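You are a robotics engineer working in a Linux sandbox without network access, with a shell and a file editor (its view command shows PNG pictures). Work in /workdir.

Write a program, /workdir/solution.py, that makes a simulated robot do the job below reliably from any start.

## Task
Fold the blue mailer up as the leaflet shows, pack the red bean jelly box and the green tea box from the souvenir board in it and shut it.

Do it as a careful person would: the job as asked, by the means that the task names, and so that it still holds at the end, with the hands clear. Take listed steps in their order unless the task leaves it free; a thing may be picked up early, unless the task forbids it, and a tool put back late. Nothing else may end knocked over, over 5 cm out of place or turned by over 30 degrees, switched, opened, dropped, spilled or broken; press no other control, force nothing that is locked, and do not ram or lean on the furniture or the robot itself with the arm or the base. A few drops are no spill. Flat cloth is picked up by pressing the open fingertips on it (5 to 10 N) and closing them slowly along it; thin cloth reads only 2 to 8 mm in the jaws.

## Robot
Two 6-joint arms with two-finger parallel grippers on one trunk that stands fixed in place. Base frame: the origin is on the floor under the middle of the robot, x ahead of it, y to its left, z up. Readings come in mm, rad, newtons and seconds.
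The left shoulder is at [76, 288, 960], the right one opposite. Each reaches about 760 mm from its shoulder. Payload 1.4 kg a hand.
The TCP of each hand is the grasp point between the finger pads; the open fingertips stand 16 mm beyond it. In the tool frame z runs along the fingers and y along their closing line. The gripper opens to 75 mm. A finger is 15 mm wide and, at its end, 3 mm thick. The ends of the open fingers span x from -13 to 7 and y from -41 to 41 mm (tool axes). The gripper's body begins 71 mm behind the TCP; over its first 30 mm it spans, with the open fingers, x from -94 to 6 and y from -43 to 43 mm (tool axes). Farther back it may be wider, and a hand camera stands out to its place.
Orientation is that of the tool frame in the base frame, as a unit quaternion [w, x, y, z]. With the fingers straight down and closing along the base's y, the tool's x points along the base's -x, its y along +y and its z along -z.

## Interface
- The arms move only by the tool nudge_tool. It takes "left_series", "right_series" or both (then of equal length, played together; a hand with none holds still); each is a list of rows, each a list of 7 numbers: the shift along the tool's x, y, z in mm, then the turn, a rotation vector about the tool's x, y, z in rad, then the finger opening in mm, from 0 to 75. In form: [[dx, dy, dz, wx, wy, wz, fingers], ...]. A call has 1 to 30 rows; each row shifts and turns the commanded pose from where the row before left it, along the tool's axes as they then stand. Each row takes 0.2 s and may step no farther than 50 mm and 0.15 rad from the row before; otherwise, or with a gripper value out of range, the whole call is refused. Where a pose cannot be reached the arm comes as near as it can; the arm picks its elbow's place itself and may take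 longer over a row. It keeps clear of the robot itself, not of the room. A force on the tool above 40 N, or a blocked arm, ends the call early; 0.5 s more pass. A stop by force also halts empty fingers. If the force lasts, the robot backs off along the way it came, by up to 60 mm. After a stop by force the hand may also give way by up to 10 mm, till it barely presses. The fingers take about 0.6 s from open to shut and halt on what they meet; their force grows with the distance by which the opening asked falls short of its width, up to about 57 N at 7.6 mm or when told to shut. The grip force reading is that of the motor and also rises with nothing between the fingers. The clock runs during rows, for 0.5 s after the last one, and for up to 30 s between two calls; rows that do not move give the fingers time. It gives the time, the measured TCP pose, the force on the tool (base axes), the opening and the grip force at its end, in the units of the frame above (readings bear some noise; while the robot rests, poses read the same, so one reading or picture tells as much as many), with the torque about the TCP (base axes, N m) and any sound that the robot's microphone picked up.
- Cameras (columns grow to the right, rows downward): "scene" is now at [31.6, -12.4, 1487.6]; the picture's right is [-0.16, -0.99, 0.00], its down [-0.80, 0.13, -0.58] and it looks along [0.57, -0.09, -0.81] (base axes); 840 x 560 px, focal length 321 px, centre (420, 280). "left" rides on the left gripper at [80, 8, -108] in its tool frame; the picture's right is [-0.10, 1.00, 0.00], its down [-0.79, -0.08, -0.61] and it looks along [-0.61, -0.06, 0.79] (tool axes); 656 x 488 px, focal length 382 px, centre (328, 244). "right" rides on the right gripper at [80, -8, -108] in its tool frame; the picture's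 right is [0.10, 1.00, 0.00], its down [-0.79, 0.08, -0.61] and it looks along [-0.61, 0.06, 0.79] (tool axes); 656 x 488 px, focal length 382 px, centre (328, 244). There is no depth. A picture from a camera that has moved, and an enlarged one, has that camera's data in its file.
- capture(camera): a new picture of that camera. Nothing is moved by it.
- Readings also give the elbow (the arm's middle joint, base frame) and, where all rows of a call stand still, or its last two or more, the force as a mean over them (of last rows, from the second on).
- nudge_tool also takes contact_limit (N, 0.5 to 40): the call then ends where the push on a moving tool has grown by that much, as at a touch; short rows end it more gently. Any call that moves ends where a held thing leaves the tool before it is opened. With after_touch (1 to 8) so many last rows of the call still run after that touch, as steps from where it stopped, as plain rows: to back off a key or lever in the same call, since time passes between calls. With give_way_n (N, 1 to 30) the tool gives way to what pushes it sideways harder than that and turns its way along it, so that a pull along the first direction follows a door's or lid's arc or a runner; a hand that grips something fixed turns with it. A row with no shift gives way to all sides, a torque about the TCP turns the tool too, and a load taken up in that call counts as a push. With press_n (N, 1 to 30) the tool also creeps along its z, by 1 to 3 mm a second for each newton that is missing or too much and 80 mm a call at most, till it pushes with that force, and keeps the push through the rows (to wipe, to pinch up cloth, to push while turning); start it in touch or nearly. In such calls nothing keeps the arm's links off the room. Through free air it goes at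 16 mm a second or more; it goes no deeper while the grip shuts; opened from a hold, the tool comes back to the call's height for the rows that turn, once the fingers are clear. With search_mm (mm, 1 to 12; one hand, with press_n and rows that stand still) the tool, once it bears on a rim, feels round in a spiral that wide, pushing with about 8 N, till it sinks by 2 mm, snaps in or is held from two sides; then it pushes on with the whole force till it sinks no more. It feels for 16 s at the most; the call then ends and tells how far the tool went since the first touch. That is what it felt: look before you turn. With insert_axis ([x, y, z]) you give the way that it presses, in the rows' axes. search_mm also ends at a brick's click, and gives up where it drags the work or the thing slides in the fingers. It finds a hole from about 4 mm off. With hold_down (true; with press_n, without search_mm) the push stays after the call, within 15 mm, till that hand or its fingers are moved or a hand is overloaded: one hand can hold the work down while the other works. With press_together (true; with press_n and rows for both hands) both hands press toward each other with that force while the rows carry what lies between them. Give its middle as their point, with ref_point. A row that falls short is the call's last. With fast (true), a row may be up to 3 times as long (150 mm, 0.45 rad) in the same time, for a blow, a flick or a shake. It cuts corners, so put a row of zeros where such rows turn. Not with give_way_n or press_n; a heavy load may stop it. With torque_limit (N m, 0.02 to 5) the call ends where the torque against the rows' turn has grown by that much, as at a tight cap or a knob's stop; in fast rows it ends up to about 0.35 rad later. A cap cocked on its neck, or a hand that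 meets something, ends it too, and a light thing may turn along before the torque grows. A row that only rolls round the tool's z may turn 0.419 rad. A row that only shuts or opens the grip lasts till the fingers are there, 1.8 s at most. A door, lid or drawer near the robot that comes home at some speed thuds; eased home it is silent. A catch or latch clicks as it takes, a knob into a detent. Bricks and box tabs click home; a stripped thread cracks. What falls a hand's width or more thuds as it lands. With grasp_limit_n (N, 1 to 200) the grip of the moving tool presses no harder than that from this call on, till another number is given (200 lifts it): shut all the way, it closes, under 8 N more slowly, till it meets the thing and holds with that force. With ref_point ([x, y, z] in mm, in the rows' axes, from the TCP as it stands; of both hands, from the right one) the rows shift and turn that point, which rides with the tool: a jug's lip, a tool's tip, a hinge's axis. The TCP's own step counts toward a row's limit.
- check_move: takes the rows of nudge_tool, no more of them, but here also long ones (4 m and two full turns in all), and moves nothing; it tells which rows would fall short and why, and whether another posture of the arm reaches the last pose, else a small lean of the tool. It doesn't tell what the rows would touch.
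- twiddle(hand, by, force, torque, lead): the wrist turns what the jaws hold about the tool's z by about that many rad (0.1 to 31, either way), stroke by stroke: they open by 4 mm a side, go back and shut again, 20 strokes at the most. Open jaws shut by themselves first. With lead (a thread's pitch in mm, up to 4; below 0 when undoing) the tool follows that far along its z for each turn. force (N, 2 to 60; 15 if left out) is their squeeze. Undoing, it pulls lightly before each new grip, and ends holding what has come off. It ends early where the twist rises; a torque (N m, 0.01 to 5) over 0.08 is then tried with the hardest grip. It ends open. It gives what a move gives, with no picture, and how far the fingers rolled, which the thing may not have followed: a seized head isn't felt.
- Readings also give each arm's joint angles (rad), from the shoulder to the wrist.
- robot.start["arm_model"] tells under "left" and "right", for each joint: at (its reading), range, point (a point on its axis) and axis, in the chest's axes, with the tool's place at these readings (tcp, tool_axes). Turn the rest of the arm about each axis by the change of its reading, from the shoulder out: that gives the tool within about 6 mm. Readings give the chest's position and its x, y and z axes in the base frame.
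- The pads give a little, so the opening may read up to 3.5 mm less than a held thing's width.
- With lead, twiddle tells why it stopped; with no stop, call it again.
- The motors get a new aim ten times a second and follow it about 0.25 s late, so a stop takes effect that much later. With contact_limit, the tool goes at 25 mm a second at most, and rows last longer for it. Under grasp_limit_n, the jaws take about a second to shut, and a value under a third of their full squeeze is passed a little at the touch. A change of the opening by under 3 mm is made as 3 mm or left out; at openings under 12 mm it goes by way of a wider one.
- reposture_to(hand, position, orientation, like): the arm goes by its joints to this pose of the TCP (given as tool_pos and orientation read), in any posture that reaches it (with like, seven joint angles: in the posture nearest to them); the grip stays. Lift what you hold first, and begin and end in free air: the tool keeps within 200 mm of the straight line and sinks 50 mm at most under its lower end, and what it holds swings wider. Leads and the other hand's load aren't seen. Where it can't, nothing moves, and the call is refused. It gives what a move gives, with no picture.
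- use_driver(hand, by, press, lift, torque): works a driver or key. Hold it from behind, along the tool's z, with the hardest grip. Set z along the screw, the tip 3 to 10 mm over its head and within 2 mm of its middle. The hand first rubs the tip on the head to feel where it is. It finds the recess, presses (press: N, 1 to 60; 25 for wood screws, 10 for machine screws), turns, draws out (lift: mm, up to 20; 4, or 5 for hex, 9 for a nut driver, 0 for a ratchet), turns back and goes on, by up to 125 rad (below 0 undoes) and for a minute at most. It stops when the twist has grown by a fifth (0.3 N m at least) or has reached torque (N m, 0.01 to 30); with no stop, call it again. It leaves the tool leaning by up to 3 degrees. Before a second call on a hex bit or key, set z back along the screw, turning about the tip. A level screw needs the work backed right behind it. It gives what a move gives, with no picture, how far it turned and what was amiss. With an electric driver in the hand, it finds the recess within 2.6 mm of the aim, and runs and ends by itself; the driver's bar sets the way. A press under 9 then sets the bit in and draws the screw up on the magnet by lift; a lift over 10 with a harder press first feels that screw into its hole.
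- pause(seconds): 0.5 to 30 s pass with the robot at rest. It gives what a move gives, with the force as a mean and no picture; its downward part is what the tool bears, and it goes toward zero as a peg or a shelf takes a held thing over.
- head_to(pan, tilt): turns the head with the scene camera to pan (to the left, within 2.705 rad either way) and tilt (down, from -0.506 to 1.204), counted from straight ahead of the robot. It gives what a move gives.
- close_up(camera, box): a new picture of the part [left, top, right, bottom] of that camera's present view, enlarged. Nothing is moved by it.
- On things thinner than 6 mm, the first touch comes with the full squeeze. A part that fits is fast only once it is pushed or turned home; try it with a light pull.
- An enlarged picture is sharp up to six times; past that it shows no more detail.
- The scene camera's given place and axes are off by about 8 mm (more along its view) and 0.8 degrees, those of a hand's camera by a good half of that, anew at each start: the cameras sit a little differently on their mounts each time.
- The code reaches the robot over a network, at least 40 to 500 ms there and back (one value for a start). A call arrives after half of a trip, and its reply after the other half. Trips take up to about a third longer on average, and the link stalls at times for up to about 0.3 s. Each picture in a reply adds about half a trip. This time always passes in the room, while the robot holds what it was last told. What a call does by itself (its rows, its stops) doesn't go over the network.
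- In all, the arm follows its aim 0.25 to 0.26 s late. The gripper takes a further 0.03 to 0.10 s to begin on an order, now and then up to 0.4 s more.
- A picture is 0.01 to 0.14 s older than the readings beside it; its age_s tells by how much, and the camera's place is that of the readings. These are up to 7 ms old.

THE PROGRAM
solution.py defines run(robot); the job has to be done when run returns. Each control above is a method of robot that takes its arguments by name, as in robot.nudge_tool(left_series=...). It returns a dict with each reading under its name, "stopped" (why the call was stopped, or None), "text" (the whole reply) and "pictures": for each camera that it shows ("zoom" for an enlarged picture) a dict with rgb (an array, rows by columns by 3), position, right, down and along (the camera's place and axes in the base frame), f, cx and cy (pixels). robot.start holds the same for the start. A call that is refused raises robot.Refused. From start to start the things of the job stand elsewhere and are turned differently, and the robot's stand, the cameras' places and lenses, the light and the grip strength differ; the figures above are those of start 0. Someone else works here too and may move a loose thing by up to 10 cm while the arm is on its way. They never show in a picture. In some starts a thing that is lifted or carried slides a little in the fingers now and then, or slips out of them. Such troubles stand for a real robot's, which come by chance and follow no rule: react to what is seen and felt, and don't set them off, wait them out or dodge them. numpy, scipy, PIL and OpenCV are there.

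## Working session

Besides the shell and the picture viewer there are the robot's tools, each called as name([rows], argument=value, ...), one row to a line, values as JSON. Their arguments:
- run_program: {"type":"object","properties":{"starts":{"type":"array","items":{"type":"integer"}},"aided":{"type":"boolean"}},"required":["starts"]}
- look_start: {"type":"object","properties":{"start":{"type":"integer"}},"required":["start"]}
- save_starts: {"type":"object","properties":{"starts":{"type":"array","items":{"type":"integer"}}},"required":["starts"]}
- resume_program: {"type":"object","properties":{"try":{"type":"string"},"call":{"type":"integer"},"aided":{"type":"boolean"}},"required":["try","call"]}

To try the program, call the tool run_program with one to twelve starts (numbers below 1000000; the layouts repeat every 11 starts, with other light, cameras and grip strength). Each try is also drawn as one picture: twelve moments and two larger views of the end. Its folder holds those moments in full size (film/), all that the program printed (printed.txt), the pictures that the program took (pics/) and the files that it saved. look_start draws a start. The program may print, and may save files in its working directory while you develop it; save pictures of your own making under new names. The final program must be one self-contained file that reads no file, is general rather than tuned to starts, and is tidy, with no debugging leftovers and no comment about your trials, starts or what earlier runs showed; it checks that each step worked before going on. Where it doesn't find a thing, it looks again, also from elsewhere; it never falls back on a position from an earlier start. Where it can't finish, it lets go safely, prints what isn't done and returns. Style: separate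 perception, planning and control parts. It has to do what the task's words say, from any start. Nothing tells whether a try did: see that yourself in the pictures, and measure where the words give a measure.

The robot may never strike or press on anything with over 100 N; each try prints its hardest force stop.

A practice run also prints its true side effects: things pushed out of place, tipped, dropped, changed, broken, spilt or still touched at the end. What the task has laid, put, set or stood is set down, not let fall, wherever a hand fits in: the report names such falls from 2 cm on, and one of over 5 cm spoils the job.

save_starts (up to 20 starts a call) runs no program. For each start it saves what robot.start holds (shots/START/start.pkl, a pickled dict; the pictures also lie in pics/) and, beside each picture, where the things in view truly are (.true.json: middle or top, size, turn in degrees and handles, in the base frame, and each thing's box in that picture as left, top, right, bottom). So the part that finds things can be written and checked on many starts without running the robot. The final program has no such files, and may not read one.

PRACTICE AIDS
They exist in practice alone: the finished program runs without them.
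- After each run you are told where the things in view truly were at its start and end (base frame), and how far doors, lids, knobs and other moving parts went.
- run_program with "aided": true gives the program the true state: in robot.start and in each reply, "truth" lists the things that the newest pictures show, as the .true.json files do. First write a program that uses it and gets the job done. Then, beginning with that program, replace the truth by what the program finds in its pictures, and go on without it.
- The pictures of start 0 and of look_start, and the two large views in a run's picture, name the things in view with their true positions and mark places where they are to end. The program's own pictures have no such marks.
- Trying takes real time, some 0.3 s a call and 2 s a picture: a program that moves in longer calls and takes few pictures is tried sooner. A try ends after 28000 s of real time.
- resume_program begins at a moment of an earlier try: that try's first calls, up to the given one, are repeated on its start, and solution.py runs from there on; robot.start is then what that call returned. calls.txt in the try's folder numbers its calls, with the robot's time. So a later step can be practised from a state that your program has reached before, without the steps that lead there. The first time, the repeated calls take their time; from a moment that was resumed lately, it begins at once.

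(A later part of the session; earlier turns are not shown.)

run_program(starts=[2000,2001,2002,2003,2004,2005,2006,2007,2008,2009,2010,2011], aided=false)

```text
start 2000: the program ran to its end; ended at 1778 s after 907 calls; force stops 2, the hardest at 43 N; side effects: none; picture: runs/090_start2000/film.png
truly, at the start (base frame, mm): blue mailer middle [380.0, 290.0, 748.0], turned -90.0 degrees; red bean jelly box middle [583.0, -46.0, 763.0], turned 47.0 degrees; blue mailer inside top [384.0, 290.0, 749.0], turned -90.0 degrees; green tea box middle [511.0, 20.0, 763.0], turned 47.0 degrees; blue mailer left inner wall middle [381.0, 487.0, 748.0], turned to 0.0 degrees (shut 90.0, open 0.0); blue mailer left front ear middle [293.0, 405.0, 748.0], turned to -0.0 degrees (shut 90.0, open 0.0); blue mailer left wall top middle [381.0, 452.0, 748.0], turned to 0.0 degrees (shut 90.0, open 0.0); blue mailer left outer wall middle [380.0, 416.0, 748.0], turned to -0.0 degrees (shut 90.0, open 0.0); blue mailer left back ear middle [468.0, 404.0, 748.0], turned to 0.0 degrees (shut 90.0, open 0.0); blue mailer front wall middle [291.0, 290.0, 748.0], turned to 0.0 degrees (shut 90.0, open 0.0); blue mailer left lid wing middle [557.0, 395.0, 748.0], turned to 0.0 degrees (shut 90.0, open 0.0); blue mailer back wall middle [469.0, 289.0, 748.0], turned to -0.0 degrees (shut 90.0, open 0.0)
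truly, at the end (base frame, mm): blue mailer middle [385.0, 250.0, 748.0], turned -100.0 degrees; red bean jelly box middle [583.0, -47.0, 763.0], turned 47.0 degrees; blue mailer inside top [389.0, 250.0, 749.0], turned -100.0 degrees; green tea box middle [512.0, 19.0, 763.0], turned 47.0 degrees; blue mailer left inner wall middle [404.0, 363.0, 827.0], turned to 75.8 degrees (shut 90.0, open 0.0); blue mailer left wall top middle [408.0, 384.0, 802.0], turned to 8.9 degrees (shut 90.0, open 0.0); blue mailer left front ear middle [365.0, 345.0, 782.0], turned to 89.5 degrees (shut 90.0, open 0.0); blue mailer left lid wing middle [469.0, 344.0, 868.0], turned to -1.4 degrees (shut 90.0, open 0.0); blue mailer left outer wall middle [404.0, 363.0, 774.0], turned to 51.4 degrees (shut 90.0, open 0.0); blue mailer left back ear middle [434.0, 335.0, 781.0], turned to 85.7 degrees (shut 90.0, open 0.0); blue mailer tuck flap middle [454.0, 239.0, 951.0], turned to 4.4 degrees (shut 90.0, open 0.0); blue mailer front wall middle [325.0, 261.0, 780.0], turned to 82.4 degrees (shut 90.0, open 0.0); blue mailer lid middle [450.0, 239.0, 868.0], turned to 1.0 degrees (shut 90.0, open 0.0); blue mailer back wall middle [444.0, 240.0, 781.0], turned to 84.9 degrees (shut 90.0, open 0.0); blue mailer right front ear middle [334.0, 166.0, 782.0], turned to 86.1 degrees (shut 90.0, open 0.0); blue mailer right lid wing middle [432.0, 135.0, 868.0], turned to 0.3 degrees (shut 90.0, open 0.0)
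truly, parts that move: blue mailer left inner wall turns from 90 (shut) to 0 (open) degrees: 0 at the start, 0 to 126.8 on the way, 75.8 at the end; blue mailer left front ear turns from 90 (shut) to 0 (open) degrees: -0 at the start, -5.2 to 152.4 on the way, 89.5 at the end; blue mailer left wall top turns from 90 (shut) to 0 (open) degrees: 0 at the start, -6.8 to 77.8 on the way, 8.9 at the end; blue mailer left outer wall turns from 90 (shut) to 0 (open) degrees: -0 at the start, -0.1 to 90.4 on the way, 51.4 at the end; blue mailer left back ear turns from 90 (shut) to 0 (open) degrees: 0 at the start, -18.4 to 144.9 on the way, 85.7 at the end; blue mailer front wall turns from 90 (shut) to 0 (open) degrees: 0 at the start, 0 to 138.5 on the way, 82.4 at the end; blue mailer left lid wing turns from 90 (shut) to 0 (open) degrees: 0 at the start, -1.4 to 0.2 on the way, -1.4 at the end; blue mailer back wall turns from 90 (shut) to 0 (open) degrees: -0 at the start, -1.1 to 144.4 on the way, 84.9 at the end
Trying to raise the flap tuck: the flap is not between the fingers
Trying to roll the side wall L: a move ended early: stopped in row 3 (left hand): the force on the tool passed its limit at 41 N (the readings are from after the stop); the commanded pose is now the measured one
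Trying to roll the side wall L: a move ended early: stopped in row 2 (left hand): the force on the tool passed its limit at 43 N (the readings are from after the stop); the commanded pose is now the measured one
Gave up (could not set the back wall upright): the mailer is not folded up, the red bean jelly box is not packed, the green tea box is not packed, the lid is not shut.

start 2001: the program ran to its end; ended at 1511 s after 758 calls; force stops 0; side effects: none; picture: runs/090_start2001/film.png
truly, at the start (base frame, mm): blue mailer middle [426.0, 267.0, 747.0], turned -61.0 degrees; red bean jelly box middle [577.0, -98.0, 762.0], turned 8.0 degrees; blue mailer inside top [430.0, 269.0, 748.0], turned -61.0 degrees; green tea box middle [564.0, -5.0, 761.0], turned 8.0 degrees; blue mailer front wall middle [349.0, 224.0, 747.0], turned to 0.0 degrees (shut 90.0, open 0.0); blue mailer left front ear middle [294.0, 325.0, 747.0], turned to -0.0 degrees (shut 90.0, open 0.0); blue mailer left outer wall middle [365.0, 377.0, 747.0], turned to -0.0 degrees (shut 90.0, open 0.0); blue mailer left wall top middle [347.0, 409.0, 747.0], turned to 0.0 degrees (shut 90.0, open 0.0); blue mailer right front ear middle [406.0, 124.0, 747.0], turned to -0.0 degrees (shut 90.0, open 0.0); blue mailer left inner wall middle [330.0, 439.0, 747.0], turned to 0.0 degrees (shut 90.0, open 0.0); blue mailer back wall middle [504.0, 311.0, 747.0], turned to -0.0 degrees (shut 90.0, open 0.0); blue mailer right outer wall middle [488.0, 157.0, 747.0], turned to -0.0 degrees (shut 90.0, open 0.0); blue mailer left back ear middle [447.0, 411.0, 747.0], turned to 0.0 degrees (shut 90.0, open 0.0); blue mailer right wall top middle [505.0, 126.0, 747.0],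 turned to 0.0 degrees (shut 90.0, open 0.0); blue mailer right back ear middle [559.0, 210.0, 747.0], turned to 0.0 degrees (shut 90.0, open 0.0); blue mailer right inner wall middle [523.0, 95.0, 747.0], turned to 0.0 degrees (shut 90.0, open 0.0)
truly, at the end (base frame, mm): blue mailer middle [413.0, 189.0, 747.0], turned -64.0 degrees; green tea box middle [410.0, 215.0, 758.0], turned 23.0 degrees; blue mailer left wall top middle [373.0, 270.0, 812.0], turned to 84.5 degrees (shut 90.0, open 0.0); blue mailer left outer wall middle [372.0, 273.0, 780.0], turned to 89.6 degrees (shut 90.0, open 0.0); blue mailer left inner wall middle [375.0, 266.0, 781.0], turned to 94.8 degrees (shut 90.0, open 0.0); blue mailer left front ear middle [345.0, 256.0, 778.0], turned to 89.5 degrees (shut 90.0, open 0.0); blue mailer left lid wing middle [380.0, 260.0, 786.0], turned to 98.6 degrees (shut 90.0, open 0.0); blue mailer lid middle [413.0, 189.0, 810.0], turned to 91.4 degrees (shut 90.0, open 0.0); blue mailer back wall middle [463.0, 213.0, 780.0], turned to 91.0 degrees (shut 90.0, open 0.0); blue mailer tuck flap middle [364.0, 165.0, 778.0], turned to 88.2 degrees (shut 90.0, open 0.0); blue mailer front wall middle [362.0, 164.0, 779.0], turned to 89.4 degrees (shut 90.0, open 0.0); blue mailer right wall top middle [452.0, 107.0, 812.0], turned to 85.0 degrees (shut 90.0, open 0.0); blue mailer right lid wing middle [448.0, 118.0, 786.0], turned to 97.6 degrees (shut 90.0, open 0.0)
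truly, parts that move: blue mailer front wall turns from 90 (shut) to 0 (open) degrees: 0 at the start, 0 to 139 on the way, 89.4 at the end; blue mailer left front ear turns from 90 (shut) to 0 (open) degrees: -0 at the start, -6.1 to 151 on the way, 89.5 at the end; blue mailer left outer wall turns from 90 (shut) to 0 (open) degrees: -0 at the start, -0.1 to 90.4 on the way, 89.6 at the end; blue mailer left wall top turns from 90 (shut) to 0 (open) degrees: 0 at the start, 0 to 86.9 on the way, 84.5 at the end; blue mailer right front ear turns from 90 (shut) to 0 (open) degrees: -0 at the start, -6.1 to 152.3 on the way, 89.5 at the end; blue mailer left inner wall turns from 90 (shut) to 0 (open) degrees: 0 at the start, 0 to 102.3 on the way, 94.8 at the end; blue mailer back wall turns from 90 (shut) to 0 (open) degrees: -0 at the start, -0.1 to 145.4 on the way, 91 at the end; blue mailer right outer wall turns from 90 (shut) to 0 (open) degrees: -0 at the start, -0.2 to 90.4 on the way, 89.6 at the end
The mailer is folded up, packed and shut.

start 2002: the program ran to its end; ended at 1594 s after 765 calls; force stops 0; side effects: none; picture: runs/090_start2002/film.png
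truly, at the start (base frame, mm): blue mailer middle [442.0, 122.0, 744.0], turned -74.0 degrees; red bean jelly box middle [491.0, -261.0, 760.0], turned -116.0 degrees; blue mailer inside top [446.0, 123.0, 746.0], turned -74.0 degrees; green tea box middle [579.0, -303.0, 759.0], turned -116.0 degrees; blue mailer left inner wall middle [387.0, 311.0, 744.0], turned to 0.0 degrees (shut 90.0, open 0.0); blue mailer left wall top middle [397.0, 277.0, 744.0], turned to 0.0 degrees (shut 90.0, open 0.0); blue mailer left outer wall middle [407.0, 243.0, 744.0], turned to -0.0 degrees (shut 90.0, open 0.0); blue mailer left front ear middle [326.0, 208.0, 744.0], turned to -0.0 degrees (shut 90.0, open 0.0); blue mailer left back ear middle [494.0, 257.0, 744.0], turned to 0.0 degrees (shut 90.0, open 0.0); souvenir board middle [537.0, -283.0, 748.0], turned -116.0 degrees; blue mailer left lid wing middle [582.0, 273.0, 744.0], turned to 0.0 degrees (shut 90.0, open 0.0); blue mailer front wall middle [357.0, 97.0, 744.0], turned to 0.0 degrees (shut 90.0, open 0.0); blue mailer back wall middle [528.0, 147.0, 744.0], turned to -0.0 degrees (shut 90.0, open 0.0)
truly, at the end (base frame, mm): blue mailer middle [443.0, 120.0, 744.0], turned -63.0 degrees; blue mailer inside top [446.0, 122.0, 746.0], turned -63.0 degrees; green tea box middle [435.0, 149.0, 756.0], turned -144.0 degrees; blue mailer left wall top middle [402.0, 201.0, 809.0], turned to 93.6 degrees (shut 90.0, open 0.0); blue mailer left outer wall middle [401.0, 204.0, 777.0], turned to 89.6 degrees (shut 90.0, open 0.0); blue mailer left inner wall middle [404.0, 197.0, 777.0], turned to 85.8 degrees (shut 90.0, open 0.0); blue mailer left front ear middle [374.0, 186.0, 776.0], turned to 89.5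 degrees (shut 90.0, open 0.0); blue mailer left lid wing middle [409.0, 190.0, 783.0], turned to 99.8 degrees (shut 90.0, open 0.0); souvenir board middle [537.0, -283.0, 748.0], turned -116.0 degrees; blue mailer lid middle [443.0, 120.0, 807.0], turned to 91.3 degrees (shut 90.0, open 0.0)
truly, parts that move: blue mailer left inner wall turns from 90 (shut) to 0 (open) degrees: 0 at the start, -0.1 to 99 on the way, 85.8 at the end; blue mailer left wall top turns from 90 (shut) to 0 (open) degrees: 0 at the start, -0.1 to 98.7 on the way, 93.6 at the end; blue mailer left outer wall turns from 90 (shut) to 0 (open) degrees: -0 at the start, -0 to 90.4 on the way, 89.6 at the end; blue mailer left front ear turns from 90 (shut) to 0 (open) degrees: -0 at the start, -12.9 to 148.5 on the way, 89.5 at the end; blue mailer left back ear turns from 90 (shut) to 0 (open) degrees: 0 at the start, -42.4 to 149 on the way, 89.5 at the end; blue mailer left lid wing turns from 90 (shut) to 0 (open) degrees: 0 at the start, 0 to 167.7 on the way, 99.8 at the end; blue mailer front wall turns from 90 (shut) to 0 (open) degrees: 0 at the start, 0 to 142.6 on the way, 89.3 at the end; blue mailer back wall turns from 90 (shut) to 0 (open) degrees: -0 at the start, -0.1 to 151.7 on the way, 91.1 at the end
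Trying to raise the flap tuck: the flap is not between the fingers
The mailer is folded up, packed and shut.

start 2003: the program ran to its end; ended at 1548 s after 752 calls; force stops 0; side effects: none; picture: runs/090_start2003/film.png
truly, at the start (base frame, mm): blue mailer middle [415.0, 178.0, 748.0], turned -67.0 degrees; red bean jelly box middle [588.0, -74.0, 762.0], turned -170.0 degrees; blue mailer inside top [418.0, 179.0, 749.0], turned -67.0 degrees; green tea box middle [604.0, -161.0, 762.0], turned -170.0 degrees; blue mailer left front ear middle [289.0, 249.0, 748.0], turned to -0.0 degrees (shut 90.0, open 0.0); blue mailer left outer wall middle [365.0, 293.0, 748.0], turned to -0.0 degrees (shut 90.0, open 0.0); blue mailer front wall middle [333.0, 143.0, 748.0], turned to 0.0 degrees (shut 90.0, open 0.0); blue mailer left wall top middle [351.0, 326.0, 748.0], turned to 0.0 degrees (shut 90.0, open 0.0); blue mailer left inner wall middle [337.0, 359.0, 748.0], turned to 0.0 degrees (shut 90.0, open 0.0); blue mailer left back ear middle [450.0, 318.0, 748.0], turned to 0.0 degrees (shut 90.0, open 0.0); blue mailer back wall middle [497.0, 213.0, 748.0], turned to -0.0 degrees (shut 90.0, open 0.0); blue mailer right front ear middle [380.0, 37.0, 748.0], turned to -0.0 degrees (shut 90.0, open 0.0); blue mailer right outer wall middle [465.0, 62.0, 748.0], turned to -0.0 degrees (shut 90.0, open 0.0); blue mailer left lid wing middle [535.0, 345.0, 748.0], turned to 0.0 degrees (shut 90.0, open 0.0); blue mailer right back ear middle [541.0, 107.0, 748.0], turned to 0.0 degrees (shut 90.0, open 0.0); blue mailer lid middle [577.0, 248.0, 748.0], turned to -0.0 degrees (shut 90.0, open 0.0)
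truly, at the end (base frame, mm): blue mailer middle [399.0, 117.0, 748.0], turned -63.0 degrees; blue mailer inside top [402.0, 118.0, 749.0], turned -63.0 degrees; blue mailer left wall top middle [358.0, 197.0, 813.0], turned to 90.6 degrees (shut 90.0, open 0.0); blue mailer left outer wall middle [356.0, 200.0, 781.0], turned to 89.6 degrees (shut 90.0, open 0.0); blue mailer left inner wall middle [360.0, 193.0, 781.0], turned to 88.8 degrees (shut 90.0, open 0.0); blue mailer left lid wing middle [364.0, 187.0, 787.0], turned to 98.6 degrees (shut 90.0, open 0.0); blue mailer left front ear middle [330.0, 182.0, 779.0], turned to 89.5 degrees (shut 90.0, open 0.0); blue mailer lid middle [399.0, 117.0, 811.0], turned to 91.4 degrees (shut 90.0, open 0.0); blue mailer back wall middle [449.0, 142.0, 781.0], turned to 91.0 degrees (shut 90.0, open 0.0); blue mailer tuck flap middle [351.0, 92.0, 779.0], turned to 88.2 degrees (shut 90.0, open 0.0); blue mailer front wall middle [348.0, 91.0, 780.0], turned to 89.4 degrees (shut 90.0, open 0.0)
truly, parts that move: blue mailer left front ear turns from 90 (shut) to 0 (open) degrees: -0 at the start, -10.9 to 152.2 on the way, 89.5 at the end; blue mailer left outer wall turns from 90 (shut) to 0 (open) degrees: -0 at the start, -0 to 90.6 on the way, 89.6 at the end; blue mailer front wall turns from 90 (shut) to 0 (open) degrees: 0 at the start, 0 to 141.6 on the way, 89.4 at the end; blue mailer left wall top turns from 90 (shut) to 0 (open) degrees: 0 at the start, 0 to 98.2 on the way, 90.6 at the end; blue mailer left inner wall turns from 90 (shut) to 0 (open) degrees: 0 at the start, 0 to 108.8 on the way, 88.8 at the end; blue mailer left back ear turns from 90 (shut) to 0 (open) degrees: 0 at the start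, -31.2 to 148.7 on the way, 89.5 at the end; blue mailer back wall turns from 90 (shut) to 0 (open) degrees: -0 at the start, -0 to 148.9 on the way, 91 at the end; blue mailer right front ear turns from 90 (shut) to 0 (open) degrees: -0 at the start, -10.9 to 152.8 on the way, 89.5 at the end
The mailer is folded up, packed and shut.

start 2004: the program ran to its end; ended at 1435 s after 746 calls; force stops 0; side effects: none; picture: runs/090_start2004/film.png
truly, at the start (base frame, mm): blue mailer middle [422.0, 282.0, 746.0], turned -55.0 degrees; red bean jelly box middle [566.0, -69.0, 761.0], turned 166.0 degrees; blue mailer inside top [425.0, 284.0, 748.0], turned -55.0 degrees; green tea box middle [542.0, -168.0, 762.0], turned 166.0 degrees; blue mailer left inner wall middle [309.0, 443.0, 746.0], turned to 0.0 degrees (shut 90.0, open 0.0); blue mailer left wall top middle [329.0, 415.0, 746.0], turned to 0.0 degrees (shut 90.0, open 0.0); blue mailer left outer wall middle [350.0, 385.0, 746.0], turned to -0.0 degrees (shut 90.0, open 0.0); blue mailer left front ear middle [284.0, 326.0, 746.0], turned to -0.0 degrees (shut 90.0, open 0.0); blue mailer left back ear middle [428.0, 427.0, 746.0], turned to 0.0 degrees (shut 90.0, open 0.0); blue mailer left lid wing middle [506.0, 471.0, 746.0], turned to 0.0 degrees (shut 90.0, open 0.0); blue mailer front wall middle [350.0, 231.0, 746.0], turned to 0.0 degrees (shut 90.0, open 0.0); blue mailer back wall middle [495.0, 334.0, 746.0], turned to -0.0 degrees (shut 90.0, open 0.0); blue mailer lid middle [566.0, 384.0, 746.0], turned to -0.0 degrees (shut 90.0, open 0.0); souvenir board middle [554.0, -121.0, 750.0], turned 166.0 degrees
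truly, at the end (base frame, mm): blue mailer middle [399.0, 144.0, 746.0], turned -91.0 degrees; blue mailer left wall top middle [400.0, 234.0, 811.0], turned to 90.9 degrees (shut 90.0, open 0.0); blue mailer left front ear middle [369.0, 235.0, 778.0], turned to 89.5 degrees (shut 90.0, open 0.0); blue mailer left outer wall middle [400.0, 238.0, 779.0], turned to 89.6 degrees (shut 90.0, open 0.0); blue mailer left inner wall middle [400.0, 231.0, 779.0], turned to 88.5 degrees (shut 90.0, open 0.0); blue mailer left lid wing middle [401.0, 223.0, 785.0], turned to 96.5 degrees (shut 90.0, open 0.0); blue mailer left back ear middle [431.0, 234.0, 777.0], turned to 89.5 degrees (shut 90.0, open 0.0); blue mailer lid middle [399.0, 144.0, 809.0], turned to 91.4 degrees (shut 90.0, open 0.0); blue mailer front wall middle [342.0, 145.0, 779.0], turned to 89.4 degrees (shut 90.0, open 0.0); blue mailer tuck flap middle [345.0, 145.0, 778.0], turned to 88.2 degrees (shut 90.0, open 0.0); blue mailer back wall middle [455.0, 143.0, 779.0], turned to 91.0 degrees (shut 90.0, open 0.0)
truly, parts that move: blue mailer left inner wall turns from 90 (shut) to 0 (open) degrees: 0 at the start, -0.1 to 106.2 on the way, 88.5 at the end; blue mailer left wall top turns from 90 (shut) to 0 (open) degrees: 0 at the start, -0.1 to 98.3 on the way, 90.9 at the end; blue mailer left outer wall turns from 90 (shut) to 0 (open) degrees: -0 at the start, -0 to 90.4 on the way, 89.6 at the end; blue mailer left front ear turns from 90 (shut) to 0 (open) degrees: -0 at the start, -3 to 156.6 on the way, 89.5 at the end; blue mailer left back ear turns from 90 (shut) to 0 (open) degrees: 0 at the start, -44.4 to 148.5 on the way, 89.5 at the end; blue mailer left lid wing turns from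 90 (shut) to 0 (open) degrees: 0 at the start, 0 to 162.7 on the way, 96.5 at the end; blue mailer front wall turns from 90 (shut) to 0 (open) degrees: 0 at the start, 0 to 137 on the way, 89.4 at the end; blue mailer back wall turns from 90 (shut) to 0 (open) degrees: -0 at the start, -0 to 152.2 on the way, 91 at the end
Trying to fold in the ear fearR: right hand out of reach, approached as far as the arm can: row 1 (row 1: the arm would meet the robot's body; short by 13.0 mm and 0.035 rad)
The mailer is folded up, packed and shut.

start 2005: the program ran to its end; ended at 1479 s after 769 calls; force stops 1, the hardest at 40 N; side effects: none; picture: runs/090_start2005/film.png
truly, at the start (base frame, mm): blue mailer middle [460.0, 40.0, 743.0], turned -128.0 degrees; red bean jelly box middle [440.0, -352.0, 758.0], turned -147.0 degrees; blue mailer inside top [463.0, 37.0, 744.0], turned -128.0 degrees; green tea box middle [492.0, -430.0, 757.0], turned -147.0 degrees; souvenir board middle [467.0, -393.0, 746.0], turned -147.0 degrees; blue mailer left front ear middle [462.0, 184.0, 743.0], turned to -0.0 degrees (shut 90.0, open 0.0); blue mailer front wall middle [390.0, 94.0, 743.0], turned to 0.0 degrees (shut 90.0, open 0.0); blue mailer left inner wall middle [582.0, 195.0, 743.0], turned to 0.0 degrees (shut 90.0, open 0.0); blue mailer left wall top middle [560.0, 167.0, 743.0], turned to 0.0 degrees (shut 90.0, open 0.0); blue mailer left outer wall middle [538.0, 139.0, 743.0], turned to -0.0 degrees (shut 90.0, open 0.0)
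truly, at the end (base frame, mm): blue mailer middle [443.0, 91.0, 743.0], turned -63.0 degrees; blue mailer inside top [446.0, 92.0, 744.0], turned -63.0 degrees; souvenir board middle [467.0, -393.0, 746.0], turned -147.0 degrees; blue mailer left wall top middle [401.0, 171.0, 808.0], turned to 93.5 degrees (shut 90.0, open 0.0); blue mailer left outer wall middle [400.0, 174.0, 775.0], turned to 89.6 degrees (shut 90.0, open 0.0); blue mailer left back ear middle [429.0, 185.0, 773.0], turned to 89.5 degrees (shut 90.0, open 0.0); blue mailer left inner wall middle [403.0, 167.0, 775.0], turned to 85.9 degrees (shut 90.0, open 0.0); blue mailer left front ear middle [373.0, 156.0, 774.0], turned to 89.5 degrees (shut 90.0, open 0.0); blue mailer left lid wing middle [408.0, 160.0, 782.0], turned to 101.3 degrees (shut 90.0, open 0.0)
truly, parts that move: blue mailer left front ear turns from 90 (shut) to 0 (open) degrees: -0 at the start, -10 to 154 on the way, 89.5 at the end; blue mailer front wall turns from 90 (shut) to 0 (open) degrees: 0 at the start, 0 to 141.2 on the way, 89.4 at the end; blue mailer left inner wall turns from 90 (shut) to 0 (open) degrees: 0 at the start, 0 to 106.7 on the way, 85.9 at the end; blue mailer left wall top turns from 90 (shut) to 0 (open) degrees: 0 at the start, 0 to 98.3 on the way, 93.5 at the end; blue mailer left outer wall turns from 90 (shut) to 0 (open) degrees: -0 at the start, -0 to 90.4 on the way, 89.6 at the end; blue mailer left back ear turns from 90 (shut) to 0 (open) degrees: 0 at the start, -37.8 to 147.2 on the way, 89.5 at the end; blue mailer right front ear turns from 90 (shut) to 0 (open) degrees: -0 at the start, -10 to 149.9 on the way, 89.5 at the end; blue mailer back wall turns from 90 (shut) to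 0 (open) degrees: -0 at the start, -0.1 to 150.6 on the way, 91 at the end
Trying to roll the side wall R: a move ended early: stopped in row 2 (left hand): the force on the tool passed its limit at 40 N (the readings are from after the stop); the commanded pose is now the measured one
The mailer is folded up, packed and shut.

start 2006: the program ran to its end; ended at 1347 s after 681 calls; force stops 0; side effects: none; picture: runs/090_start2006/film.png
truly, at the start (base frame, mm): blue mailer middle [455.0, -51.0, 736.0], turned -117.0 degrees; red bean jelly box middle [440.0, -319.0, 751.0], turned -151.0 degrees; blue mailer inside top [458.0, -53.0, 738.0], turned -117.0 degrees; green tea box middle [486.0, -404.0, 750.0], turned -151.0 degrees; blue mailer left front ear middle [429.0, 91.0, 736.0], turned to -0.0 degrees (shut 90.0, open 0.0); souvenir board middle [464.0, -364.0, 740.0], turned -151.0 degrees; blue mailer left inner wall middle [545.0, 124.0, 736.0], turned to 0.0 degrees (shut 90.0, open 0.0); blue mailer left wall top middle [529.0, 93.0, 736.0], turned to 0.0 degrees (shut 90.0, open 0.0); blue mailer right inner wall middle [365.0, -226.0, 736.0], turned to 0.0 degrees (shut 90.0, open 0.0); blue mailer left outer wall middle [512.0, 61.0, 736.0], turned to -0.0 degrees (shut 90.0, open 0.0)
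truly, at the end (base frame, mm): blue mailer middle [423.0, 93.0, 736.0], turned -88.0 degrees; souvenir board middle [466.0, -366.0, 740.0], turned -151.0 degrees; blue mailer left wall top middle [420.0, 183.0, 802.0], turned to 83.4 degrees (shut 90.0, open 0.0); blue mailer left front ear middle [388.0, 182.0, 768.0], turned to 89.5 degrees (shut 90.0, open 0.0); blue mailer left outer wall middle [420.0, 186.0, 769.0], turned to 89.6 degrees (shut 90.0, open 0.0); blue mailer left inner wall middle [420.0, 179.0, 770.0], turned to 95.9 degrees (shut 90.0, open 0.0); blue mailer left lid wing middle [422.0, 171.0, 775.0], turned to 100.2 degrees (shut 90.0, open 0.0); blue mailer left back ear middle [451.0, 184.0, 767.0], turned to 89.5 degrees (shut 90.0, open 0.0)
truly, parts that move: blue mailer left front ear turns from 90 (shut) to 0 (open) degrees: -0 at the start, -9.4 to 153.5 on the way, 89.5 at the end; blue mailer left inner wall turns from 90 (shut) to 0 (open) degrees: 0 at the start, -0.2 to 103.8 on the way, 95.9 at the end; blue mailer left wall top turns from 90 (shut) to 0 (open) degrees: 0 at the start, 0 to 98.1 on the way, 83.4 at the end; blue mailer right inner wall turns from 90 (shut) to 0 (open) degrees: 0 at the start, 0 to 110.1 on the way, 98 at the end; blue mailer left outer wall turns from 90 (shut) to 0 (open) degrees: -0 at the start, -0 to 90.4 on the way, 89.6 at the end; blue mailer right wall top turns from 90 (shut) to 0 (open) degrees: 0 at the start, -0.3 to 98.3 on the way, 81.2 at the end; blue mailer right outer wall turns from 90 (shut) to 0 (open) degrees: -0 at the start, -0 to 90.4 on the way, 89.6 at the end; blue mailer right back ear turns from 90 (shut) to 0 (open) degrees: 0 at the start, -32.1 to 144.5 on the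 way, 89.5 at the end
The mailer is folded up, packed and shut.

start 2007: the program ran to its end; ended at 1668 s after 750 calls; force stops 1, the hardest at 40 N; side effects: none; picture: runs/090_start2007/film.png
truly, at the start (base frame, mm): blue mailer middle [441.0, 222.0, 742.0], turned -67.0 degrees; red bean jelly box middle [571.0, -101.0, 756.0], turned -116.0 degrees; blue mailer inside top [444.0, 224.0, 744.0], turned -67.0 degrees; green tea box middle [663.0, -146.0, 756.0], turned -116.0 degrees; blue mailer left inner wall middle [362.0, 403.0, 742.0], turned to 0.0 degrees (shut 90.0, open 0.0); blue mailer left wall top middle [376.0, 371.0, 742.0], turned to 0.0 degrees (shut 90.0, open 0.0); blue mailer left front ear middle [315.0, 293.0, 742.0], turned to -0.0 degrees (shut 90.0, open 0.0); blue mailer left outer wall middle [391.0, 338.0, 742.0], turned to -0.0 degrees (shut 90.0, open 0.0); blue mailer left back ear middle [475.0, 363.0, 742.0], turned to 0.0 degrees (shut 90.0, open 0.0); blue mailer front wall middle [359.0, 187.0, 742.0], turned to 0.0 degrees (shut 90.0, open 0.0); blue mailer left lid wing middle [561.0, 390.0, 742.0], turned to 0.0 degrees (shut 90.0, open 0.0)
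truly, at the end (base frame, mm): blue mailer middle [415.0, 94.0, 742.0], turned -96.0 degrees; red bean jelly box middle [426.0, 126.0, 753.0], turned 175.0 degrees; blue mailer inside top [419.0, 94.0, 744.0], turned -96.0 degrees; blue mailer left wall top middle [424.0, 184.0, 807.0], turned to 89.2 degrees (shut 90.0, open 0.0); blue mailer left front ear middle [392.0, 187.0, 774.0], turned to 89.5 degrees (shut 90.0, open 0.0); blue mailer left outer wall middle [424.0, 187.0, 775.0], turned to 89.6 degrees (shut 90.0, open 0.0); blue mailer left inner wall middle [423.0, 180.0, 775.0], turned to 90.2 degrees (shut 90.0, open 0.0); blue mailer left lid wing middle [424.0, 173.0, 781.0], turned to 95.7 degrees (shut 90.0, open 0.0); blue mailer left back ear middle [455.0, 181.0, 773.0], turned to 89.5 degrees (shut 90.0, open 0.0); blue mailer front wall middle [359.0, 100.0, 774.0], turned to 89.4 degrees (shut 90.0, open 0.0); blue mailer tuck flap middle [362.0, 99.0, 773.0], turned to 88.2 degrees (shut 90.0, open 0.0); blue mailer lid middle [416.0, 94.0, 805.0], turned to 91.4 degrees (shut 90.0, open 0.0)
truly, parts that move: blue mailer left inner wall turns from 90 (shut) to 0 (open) degrees: 0 at the start, -0.1 to 104.1 on the way, 90.2 at the end; blue mailer left wall top turns from 90 (shut) to 0 (open) degrees: 0 at the start, -0.2 to 98.1 on the way, 89.2 at the end; blue mailer left front ear turns from 90 (shut) to 0 (open) degrees: -0 at the start, -9.3 to 154.5 on the way, 89.5 at the end; blue mailer left outer wall turns from 90 (shut) to 0 (open) degrees: -0 at the start, -0 to 90.4 on the way, 89.6 at the end; blue mailer left back ear turns from 90 (shut) to 0 (open) degrees: 0 at the start, -26.1 to 146.4 on the way, 89.5 at the end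; blue mailer front wall turns from 90 (shut) to 0 (open) degrees: 0 at the start, 0 to 140.9 on the way, 89.4 at the end; blue mailer left lid wing turns from 90 (shut) to 0 (open) degrees: 0 at the start, 0 to 161.3 on the way, 95.7 at the end; blue mailer back wall turns from 90 (shut) to 0 (open) degrees: -0 at the start, -0 to 147.1 on the way, 91 at the end
Trying to raise the flap front: a move ended early: stopped in row 1 (left hand): the force on the tool passed its limit at 40 N (the readings are from after the stop); the commanded pose is now the measured one
The mailer is folded up, packed and shut.

start 2008: the program ran to its end; ended at 1508 s after 800 calls; force stops 0; side effects: none; picture: runs/090_start2008/film.png
truly, at the start (base frame, mm): blue mailer middle [471.0, 229.0, 750.0], turned 52.0 degrees; red bean jelly box middle [443.0, -77.0, 765.0], turned -144.0 degrees; blue mailer inside top [468.0, 231.0, 751.0], turned 52.0 degrees; green tea box middle [496.0, -149.0, 764.0], turned -144.0 degrees; blue mailer left back ear middle [331.0, 192.0, 750.0], turned to 0.0 degrees (shut 90.0, open 0.0); blue mailer back wall middle [401.0, 284.0, 750.0], turned to -0.0 degrees (shut 90.0, open 0.0); blue mailer left outer wall middle [393.0, 130.0, 750.0], turned to -0.0 degrees (shut 90.0, open 0.0); blue mailer left lid wing middle [267.0, 255.0, 750.0], turned to 0.0 degrees (shut 90.0, open 0.0); blue mailer left wall top middle [371.0, 101.0, 750.0], turned to 0.0 degrees (shut 90.0, open 0.0); blue mailer lid middle [332.0, 338.0, 750.0], turned to -0.0 degrees (shut 90.0, open 0.0); blue mailer left inner wall middle [349.0, 74.0, 750.0], turned to 0.0 degrees (shut 90.0, open 0.0); blue mailer left front ear middle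 [469.0, 84.0, 750.0], turned to -0.0 degrees (shut 90.0, open 0.0); blue mailer front wall middle [541.0, 174.0, 750.0], turned to 0.0 degrees (shut 90.0, open 0.0); blue mailer right back ear middle [473.0, 373.0, 750.0], turned to 0.0 degrees (shut 90.0, open 0.0); blue mailer tuck flap middle [267.0, 390.0, 750.0], turned to -0.0 degrees (shut 90.0, open 0.0); blue mailer right lid wing middle [398.0, 421.0, 750.0], turned to 0.0 degrees (shut 90.0, open 0.0)
truly, at the end (base frame, mm): blue mailer middle [417.0, 150.0, 750.0], turned -63.0 degrees; red bean jelly box middle [435.0, 126.0, 762.0], turned -163.0 degrees; green tea box middle [410.0, 177.0, 761.0], turned -153.0 degrees; blue mailer left wall top middle [377.0, 230.0, 815.0], turned to 89.0 degrees (shut 90.0, open 0.0); blue mailer left outer wall middle [375.0, 233.0, 783.0], turned to 89.6 degrees (shut 90.0, open 0.0); blue mailer left inner wall middle [378.0, 227.0, 783.0], turned to 90.4 degrees (shut 90.0, open 0.0); blue mailer left front ear middle [348.0, 216.0, 781.0], turned to 89.5 degrees (shut 90.0, open 0.0); blue mailer left lid wing middle [383.0, 220.0, 789.0], turned to 98.3 degrees (shut 90.0, open 0.0); blue mailer lid middle [418.0, 150.0, 813.0], turned to 91.3 degrees (shut 90.0, open 0.0); blue mailer back wall middle [467.0, 175.0, 783.0], turned to 91.1 degrees (shut 90.0, open 0.0); blue mailer tuck flap middle [369.0, 125.0, 781.0], turned to 88.3 degrees (shut 90.0, open 0.0); blue mailer front wall middle [367.0, 124.0, 782.0], turned to 89.3 degrees (shut 90.0, open 0.0)
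truly, parts that move: blue mailer left back ear turns from 90 (shut) to 0 (open) degrees: 0 at the start, -41.4 to 147.6 on the way, 89.5 at the end; blue mailer back wall turns from 90 (shut) to 0 (open) degrees: -0 at the start, -0 to 151.4 on the way, 91.1 at the end; blue mailer left outer wall turns from 90 (shut) to 0 (open) degrees: -0 at the start, -0 to 90.4 on the way, 89.6 at the end; blue mailer left lid wing turns from 90 (shut) to 0 (open) degrees: 0 at the start, 0 to 165.6 on the way, 98.3 at the end; blue mailer left wall top turns from 90 (shut) to 0 (open) degrees: 0 at the start, 0 to 98.3 on the way, 89 at the end; blue mailer lid turns from 90 (shut) to 0 (open) degrees: -0 at the start, -37.7 to 91.3 on the way, 91.3 at the end; blue mailer left inner wall turns from 90 (shut) to 0 (open) degrees: 0 at the start, 0 to 109.7 on the way, 90.4 at the end; blue mailer left front ear turns from 90 (shut) to 0 (open) degrees: -0 at the start, -5.5 to 154.5 on the way, 89.5 at the end
The mailer is folded up, packed and shut.

start 2009: the program ran to its end; ended at 1570 s after 866 calls; force stops 1, the hardest at 40 N; side effects: none; picture: runs/090_start2009/film.png
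truly, at the start (base frame, mm): blue mailer middle [492.0, 360.0, 741.0], turned -77.0 degrees; red bean jelly box middle [403.0, -84.0, 757.0], turned -112.0 degrees; blue mailer inside top [496.0, 360.0, 743.0], turned -77.0 degrees; green tea box middle [490.0, -119.0, 756.0], turned -112.0 degrees; blue mailer front wall middle [405.0, 339.0, 741.0], turned to 0.0 degrees (shut 90.0, open 0.0); blue mailer left front ear middle [380.0, 451.0, 741.0], turned to -0.0 degrees (shut 90.0, open 0.0); blue mailer right front ear middle [433.0, 227.0, 741.0], turned to -0.0 degrees (shut 90.0, open 0.0); blue mailer left outer wall middle [462.0, 482.0, 741.0], turned to -0.0 degrees (shut 90.0, open 0.0); blue mailer left wall top middle [454.0, 517.0, 741.0], turned to 0.0 degrees (shut 90.0, open 0.0); blue mailer right outer wall middle [521.0, 237.0, 741.0], turned to -0.0 degrees (shut 90.0, open 0.0); blue mailer left inner wall middle [446.0, 551.0, 741.0], turned to 0.0 degrees (shut 90.0, open 0.0); blue mailer right wall top middle [529.0, 202.0, 741.0], turned to 0.0 degrees (shut 90.0, open 0.0); blue mailer back wall middle [578.0, 380.0, 741.0], turned to -0.0 degrees (shut 90.0, open 0.0); souvenir board middle [449.0, -102.0, 745.0], turned -112.0 degrees; blue mailer right inner wall middle [537.0, 168.0, 741.0], turned to 0.0 degrees (shut 90.0, open 0.0); blue mailer left back ear middle [550.0, 492.0, 741.0], turned to 0.0 degrees (shut 90.0, open 0.0)
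truly, at the end (base frame, mm): blue mailer middle [415.0, 168.0, 741.0], turned -62.0 degrees; green tea box middle [409.0, 194.0, 753.0], turned 31.0 degrees; blue mailer left wall top middle [374.0, 248.0, 807.0], turned to 86.3 degrees (shut 90.0, open 0.0); blue mailer left outer wall middle [372.0, 251.0, 774.0], turned to 89.6 degrees (shut 90.0, open 0.0); blue mailer left inner wall middle [375.0, 244.0, 775.0], turned to 93.1 degrees (shut 90.0, open 0.0); blue mailer left lid wing middle [379.0, 239.0, 780.0], turned to 94.8 degrees (shut 90.0, open 0.0); blue mailer left front ear middle [345.0, 233.0, 773.0], turned to 89.5 degrees (shut 90.0, open 0.0); blue mailer lid middle [416.0, 168.0, 804.0], turned to 91.4 degrees (shut 90.0, open 0.0); blue mailer back wall middle [465.0, 194.0, 774.0], turned to 91.0 degrees (shut 90.0, open 0.0); blue mailer tuck flap middle [367.0, 143.0, 773.0], turned to 88.2 degrees (shut 90.0, open 0.0); blue mailer front wall middle [365.0, 141.0, 774.0], turned to 89.4 degrees (shut 90.0, open 0.0)
truly, parts that move: blue mailer front wall turns from 90 (shut) to 0 (open) degrees: 0 at the start, -0.3 to 137.6 on the way, 89.4 at the end; blue mailer left front ear turns from 90 (shut) to 0 (open) degrees: -0 at the start, -4.2 to 153.2 on the way, 89.5 at the end; blue mailer right front ear turns from 90 (shut) to 0 (open) degrees: -0 at the start, -4 to 154.4 on the way, 89.5 at the end; blue mailer left outer wall turns from 90 (shut) to 0 (open) degrees: -0 at the start, -5 to 90.4 on the way, 89.6 at the end; blue mailer left wall top turns from 90 (shut) to 0 (open) degrees: 0 at the start, -0.2 to 97.8 on the way, 86.3 at the end; blue mailer right outer wall turns from 90 (shut) to 0 (open) degrees: -0 at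 the start, -0 to 90.4 on the way, 89.6 at the end; blue mailer left inner wall turns from 90 (shut) to 0 (open) degrees: 0 at the start, -0.1 to 99.2 on the way, 93.1 at the end; blue mailer right wall top turns from 90 (shut) to 0 (open) degrees: 0 at the start, 0 to 98.3 on the way, 83.8 at the end
Trying to raise the flap front: a move ended early: stopped in row 11 (left hand): the force on the tool passed its limit at 40 N (the readings are from after the stop); the commanded pose is now the measured one
Trying to fold in the ear fearR: the right hand is held up
Trying to pack the red bean jelly box: the box is not where it was seen
The mailer is folded up, packed and shut.

start 2010: the program ran to its end; ended at 1761 s after 900 calls; force stops 0; side effects: none; picture: runs/090_start2010/film.png
truly, at the start (base frame, mm): blue mailer middle [451.0, 256.0, 744.0], turned -89.0 degrees; red bean jelly box middle [445.0, -146.0, 759.0], turned -98.0 degrees; blue mailer inside top [455.0, 256.0, 746.0], turned -89.0 degrees; green tea box middle [542.0, -159.0, 758.0], turned -98.0 degrees; blue mailer front wall middle [362.0, 255.0, 744.0], turned to 0.0 degrees (shut 90.0, open 0.0); blue mailer right front ear middle [365.0, 140.0, 744.0], turned to -0.0 degrees (shut 90.0, open 0.0); blue mailer right outer wall middle [453.0, 130.0, 744.0], turned to -0.0 degrees (shut 90.0, open 0.0); blue mailer right wall top middle [453.0, 94.0, 744.0], turned to 0.0 degrees (shut 90.0, open 0.0); blue mailer left front ear middle [361.0, 370.0, 744.0], turned to -0.0 degrees (shut 90.0, open 0.0); blue mailer right inner wall middle [454.0, 59.0, 744.0], turned to 0.0 degrees (shut 90.0, open 0.0); blue mailer back wall middle [540.0, 257.0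, 744.0], turned to -0.0 degrees (shut 90.0, open 0.0); blue mailer right back ear middle [540.0, 142.0, 744.0], turned to 0.0 degrees (shut 90.0, open 0.0); blue mailer left outer wall middle [449.0, 382.0, 744.0], turned to -0.0 degrees (shut 90.0, open 0.0); blue mailer left wall top middle [448.0, 418.0, 744.0], turned to 0.0 degrees (shut 90.0, open 0.0); blue mailer left back ear middle [537.0, 372.0, 744.0], turned to 0.0 degrees (shut 90.0, open 0.0); blue mailer lid middle [627.0, 259.0, 744.0], turned to -0.0 degrees (shut 90.0, open 0.0)
truly, at the end (base frame, mm): blue mailer middle [451.0, 150.0, 744.0], turned -69.0 degrees; red bean jelly box middle [449.0, 177.0, 756.0], turned 22.0 degrees; green tea box middle [469.0, 126.0, 755.0], turned -157.0 degrees; blue mailer left wall top middle [418.0, 234.0, 810.0], turned to 81.9 degrees (shut 90.0, open 0.0); blue mailer left outer wall middle [417.0, 237.0, 777.0], turned to 89.6 degrees (shut 90.0, open 0.0); blue mailer left front ear middle [389.0, 222.0, 776.0], turned to 89.5 degrees (shut 90.0, open 0.0); blue mailer left inner wall middle [420.0, 230.0, 778.0], turned to 97.4 degrees (shut 90.0, open 0.0); blue mailer left lid wing middle [424.0, 224.0, 783.0], turned to 97.3 degrees (shut 90.0, open 0.0); blue mailer lid middle [452.0, 150.0, 807.0], turned to 91.4 degrees (shut 90.0, open 0.0); blue mailer front wall middle [398.0, 129.0, 776.0], turned to 89.4 degrees (shut 90.0, open 0.0); blue mailer tuck flap middle [401.0, 130.0, 775.0], turned to 88.2 degrees (shut 90.0, open 0.0); blue mailer back wall middle [503.0, 170.0, 777.0], turned to 91.0 degrees (shut 90.0, open 0.0)
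truly, parts that move: blue mailer front wall turns from 90 (shut) to 0 (open) degrees: 0 at the start, -0.3 to 140.8 on the way, 89.4 at the end; blue mailer right front ear turns from 90 (shut) to 0 (open) degrees: -0 at the start, -9.1 to 147.4 on the way, 89.5 at the end; blue mailer right outer wall turns from 90 (shut) to 0 (open) degrees: -0 at the start, -0.3 to 90.4 on the way, 89.6 at the end; blue mailer right wall top turns from 90 (shut) to 0 (open) degrees: 0 at the start, -0.1 to 98.5 on the way, 81.4 at the end; blue mailer left front ear turns from 90 (shut) to 0 (open) degrees: -0 at the start, -10.8 to 153.5 on the way, 89.5 at the end; blue mailer right inner wall turns from 90 (shut) to 0 (open) degrees: 0 at the start, 0 to 106.1 on the way, 97.9 at the end; blue mailer back wall turns from 90 (shut) to 0 (open) degrees: -0 at the start, -0.1 to 143.3 on the way, 91 at the end; blue mailer right back ear turns from 90 (shut) to 0 (open) degrees: 0 at the start, -16.9 to 146.1 on the way, 89.5 at the end
Trying to pack the green tea box: the box is not in the fingers as it should be
The mailer is folded up, packed and shut.

start 2011: the program ran to its end; ended at 1813 s after 886 calls; force stops 0; side effects: none; picture: runs/090_start2011/film.png
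truly, at the start (base frame, mm): blue mailer middle [380.0, 290.0, 748.0], turned -90.0 degrees; red bean jelly box middle [583.0, -46.0, 763.0], turned 47.0 degrees; blue mailer inside top [384.0, 290.0, 749.0], turned -90.0 degrees; green tea box middle [511.0, 20.0, 763.0], turned 47.0 degrees; blue mailer front wall middle [291.0, 290.0, 748.0], turned to 0.0 degrees (shut 90.0, open 0.0); blue mailer left outer wall middle [380.0, 416.0, 748.0], turned to -0.0 degrees (shut 90.0, open 0.0); blue mailer back wall middle [469.0, 289.0, 748.0], turned to -0.0 degrees (shut 90.0, open 0.0); blue mailer left front ear middle [293.0, 405.0, 748.0], turned to -0.0 degrees (shut 90.0, open 0.0); blue mailer left wall top middle [381.0, 452.0, 748.0], turned to 0.0 degrees (shut 90.0, open 0.0); blue mailer left back ear middle [468.0, 404.0, 748.0], turned to 0.0 degrees (shut 90.0, open 0.0); blue mailer right outer wall middle [379.0, 164.0, 748.0], turned to -0.0 degrees (shut 90.0, open 0.0); blue mailer right front ear middle [292.0, 175.0, 748.0], turned to -0.0 degrees (shut 90.0, open 0.0); blue mailer left inner wall middle [381.0, 487.0, 748.0], turned to 0.0 degrees (shut 90.0, open 0.0); blue mailer right back ear middle [467.0, 174.0, 748.0], turned to 0.0 degrees (shut 90.0, open 0.0); blue mailer right wall top middle [379.0, 128.0, 748.0], turned to 0.0 degrees (shut 90.0, open 0.0); blue mailer lid middle [556.0, 289.0, 748.0], turned to -0.0 degrees (shut 90.0, open 0.0)
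truly, at the end (base frame, mm): blue mailer middle [389.0, 195.0, 748.0], turned -55.0 degrees; green tea box middle [379.0, 226.0, 759.0], turned 38.0 degrees; blue mailer left wall top middle [337.0, 269.0, 813.0], turned to 86.4 degrees (shut 90.0, open 0.0); blue mailer left outer wall middle [335.0, 272.0, 781.0], turned to 89.6 degrees (shut 90.0, open 0.0); blue mailer left inner wall middle [339.0, 266.0, 781.0], turned to 93.0 degrees (shut 90.0, open 0.0); blue mailer left lid wing middle [345.0, 260.0, 787.0], turned to 99.8 degrees (shut 90.0, open 0.0); blue mailer left front ear middle [311.0, 250.0, 779.0], turned to 89.5 degrees (shut 90.0, open 0.0); blue mailer lid middle [389.0, 196.0, 811.0], turned to 91.3 degrees (shut 90.0, open 0.0); blue mailer back wall middle [435.0, 228.0, 781.0], turned to 91.1 degrees (shut 90.0, open 0.0); blue mailer tuck flap middle [345.0, 164.0, 779.0], turned to 88.3 degrees (shut 90.0, open 0.0); blue mailer front wall middle [343.0, 162.0, 780.0], turned to 89.3 degrees (shut 90.0, open 0.0); blue mailer right wall top middle [441.0, 122.0, 813.0], turned to 85.6 degrees (shut 90.0, open 0.0); blue mailer right lid wing middle [435.0, 132.0, 787.0], turned to 99.1 degrees (shut 90.0, open 0.0); blue mailer right inner wall middle [439.0, 125.0, 782.0], turned to 93.7 degrees (shut 90.0, open 0.0); blue mailer right outer wall middle [443.0, 119.0, 781.0], turned to 89.6 degrees (shut 90.0, open 0.0); blue mailer right front ear middle [415.0, 103.0, 779.0], turned to 89.5 degrees (shut 90.0, open 0.0)
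truly, parts that move: blue mailer front wall turns from 90 (shut) to 0 (open) degrees: 0 at the start, 0 to 138.1 on the way, 89.3 at the end; blue mailer left outer wall turns from 90 (shut) to 0 (open) degrees: -0 at the start, -0 to 90.4 on the way, 89.6 at the end; blue mailer back wall turns from 90 (shut) to 0 (open) degrees: -0 at the start, -0.2 to 145.9 on the way, 91.1 at the end; blue mailer left front ear turns from 90 (shut) to 0 (open) degrees: -0 at the start, -4.7 to 151.6 on the way, 89.5 at the end; blue mailer left wall top turns from 90 (shut) to 0 (open) degrees: 0 at the start, -0.1 to 95.8 on the way, 86.4 at the end; blue mailer left back ear turns from 90 (shut) to 0 (open) degrees: 0 at the start, -8.9 to 145.4 on the way, 89.5 at the end; blue mailer right outer wall turns from 90 (shut) to 0 (open) degrees: -0 at the start, -0.1 to 90.4 on the way, 89.6 at the end; blue mailer right front ear turns from 90 (shut) to 0 (open) degrees: -0 at the start, -4.7 to 155 on the way, 89.5 at the end
Trying to raise the flap tuck: the flap is not between the fingers
The mailer is folded up, packed and shut.
```

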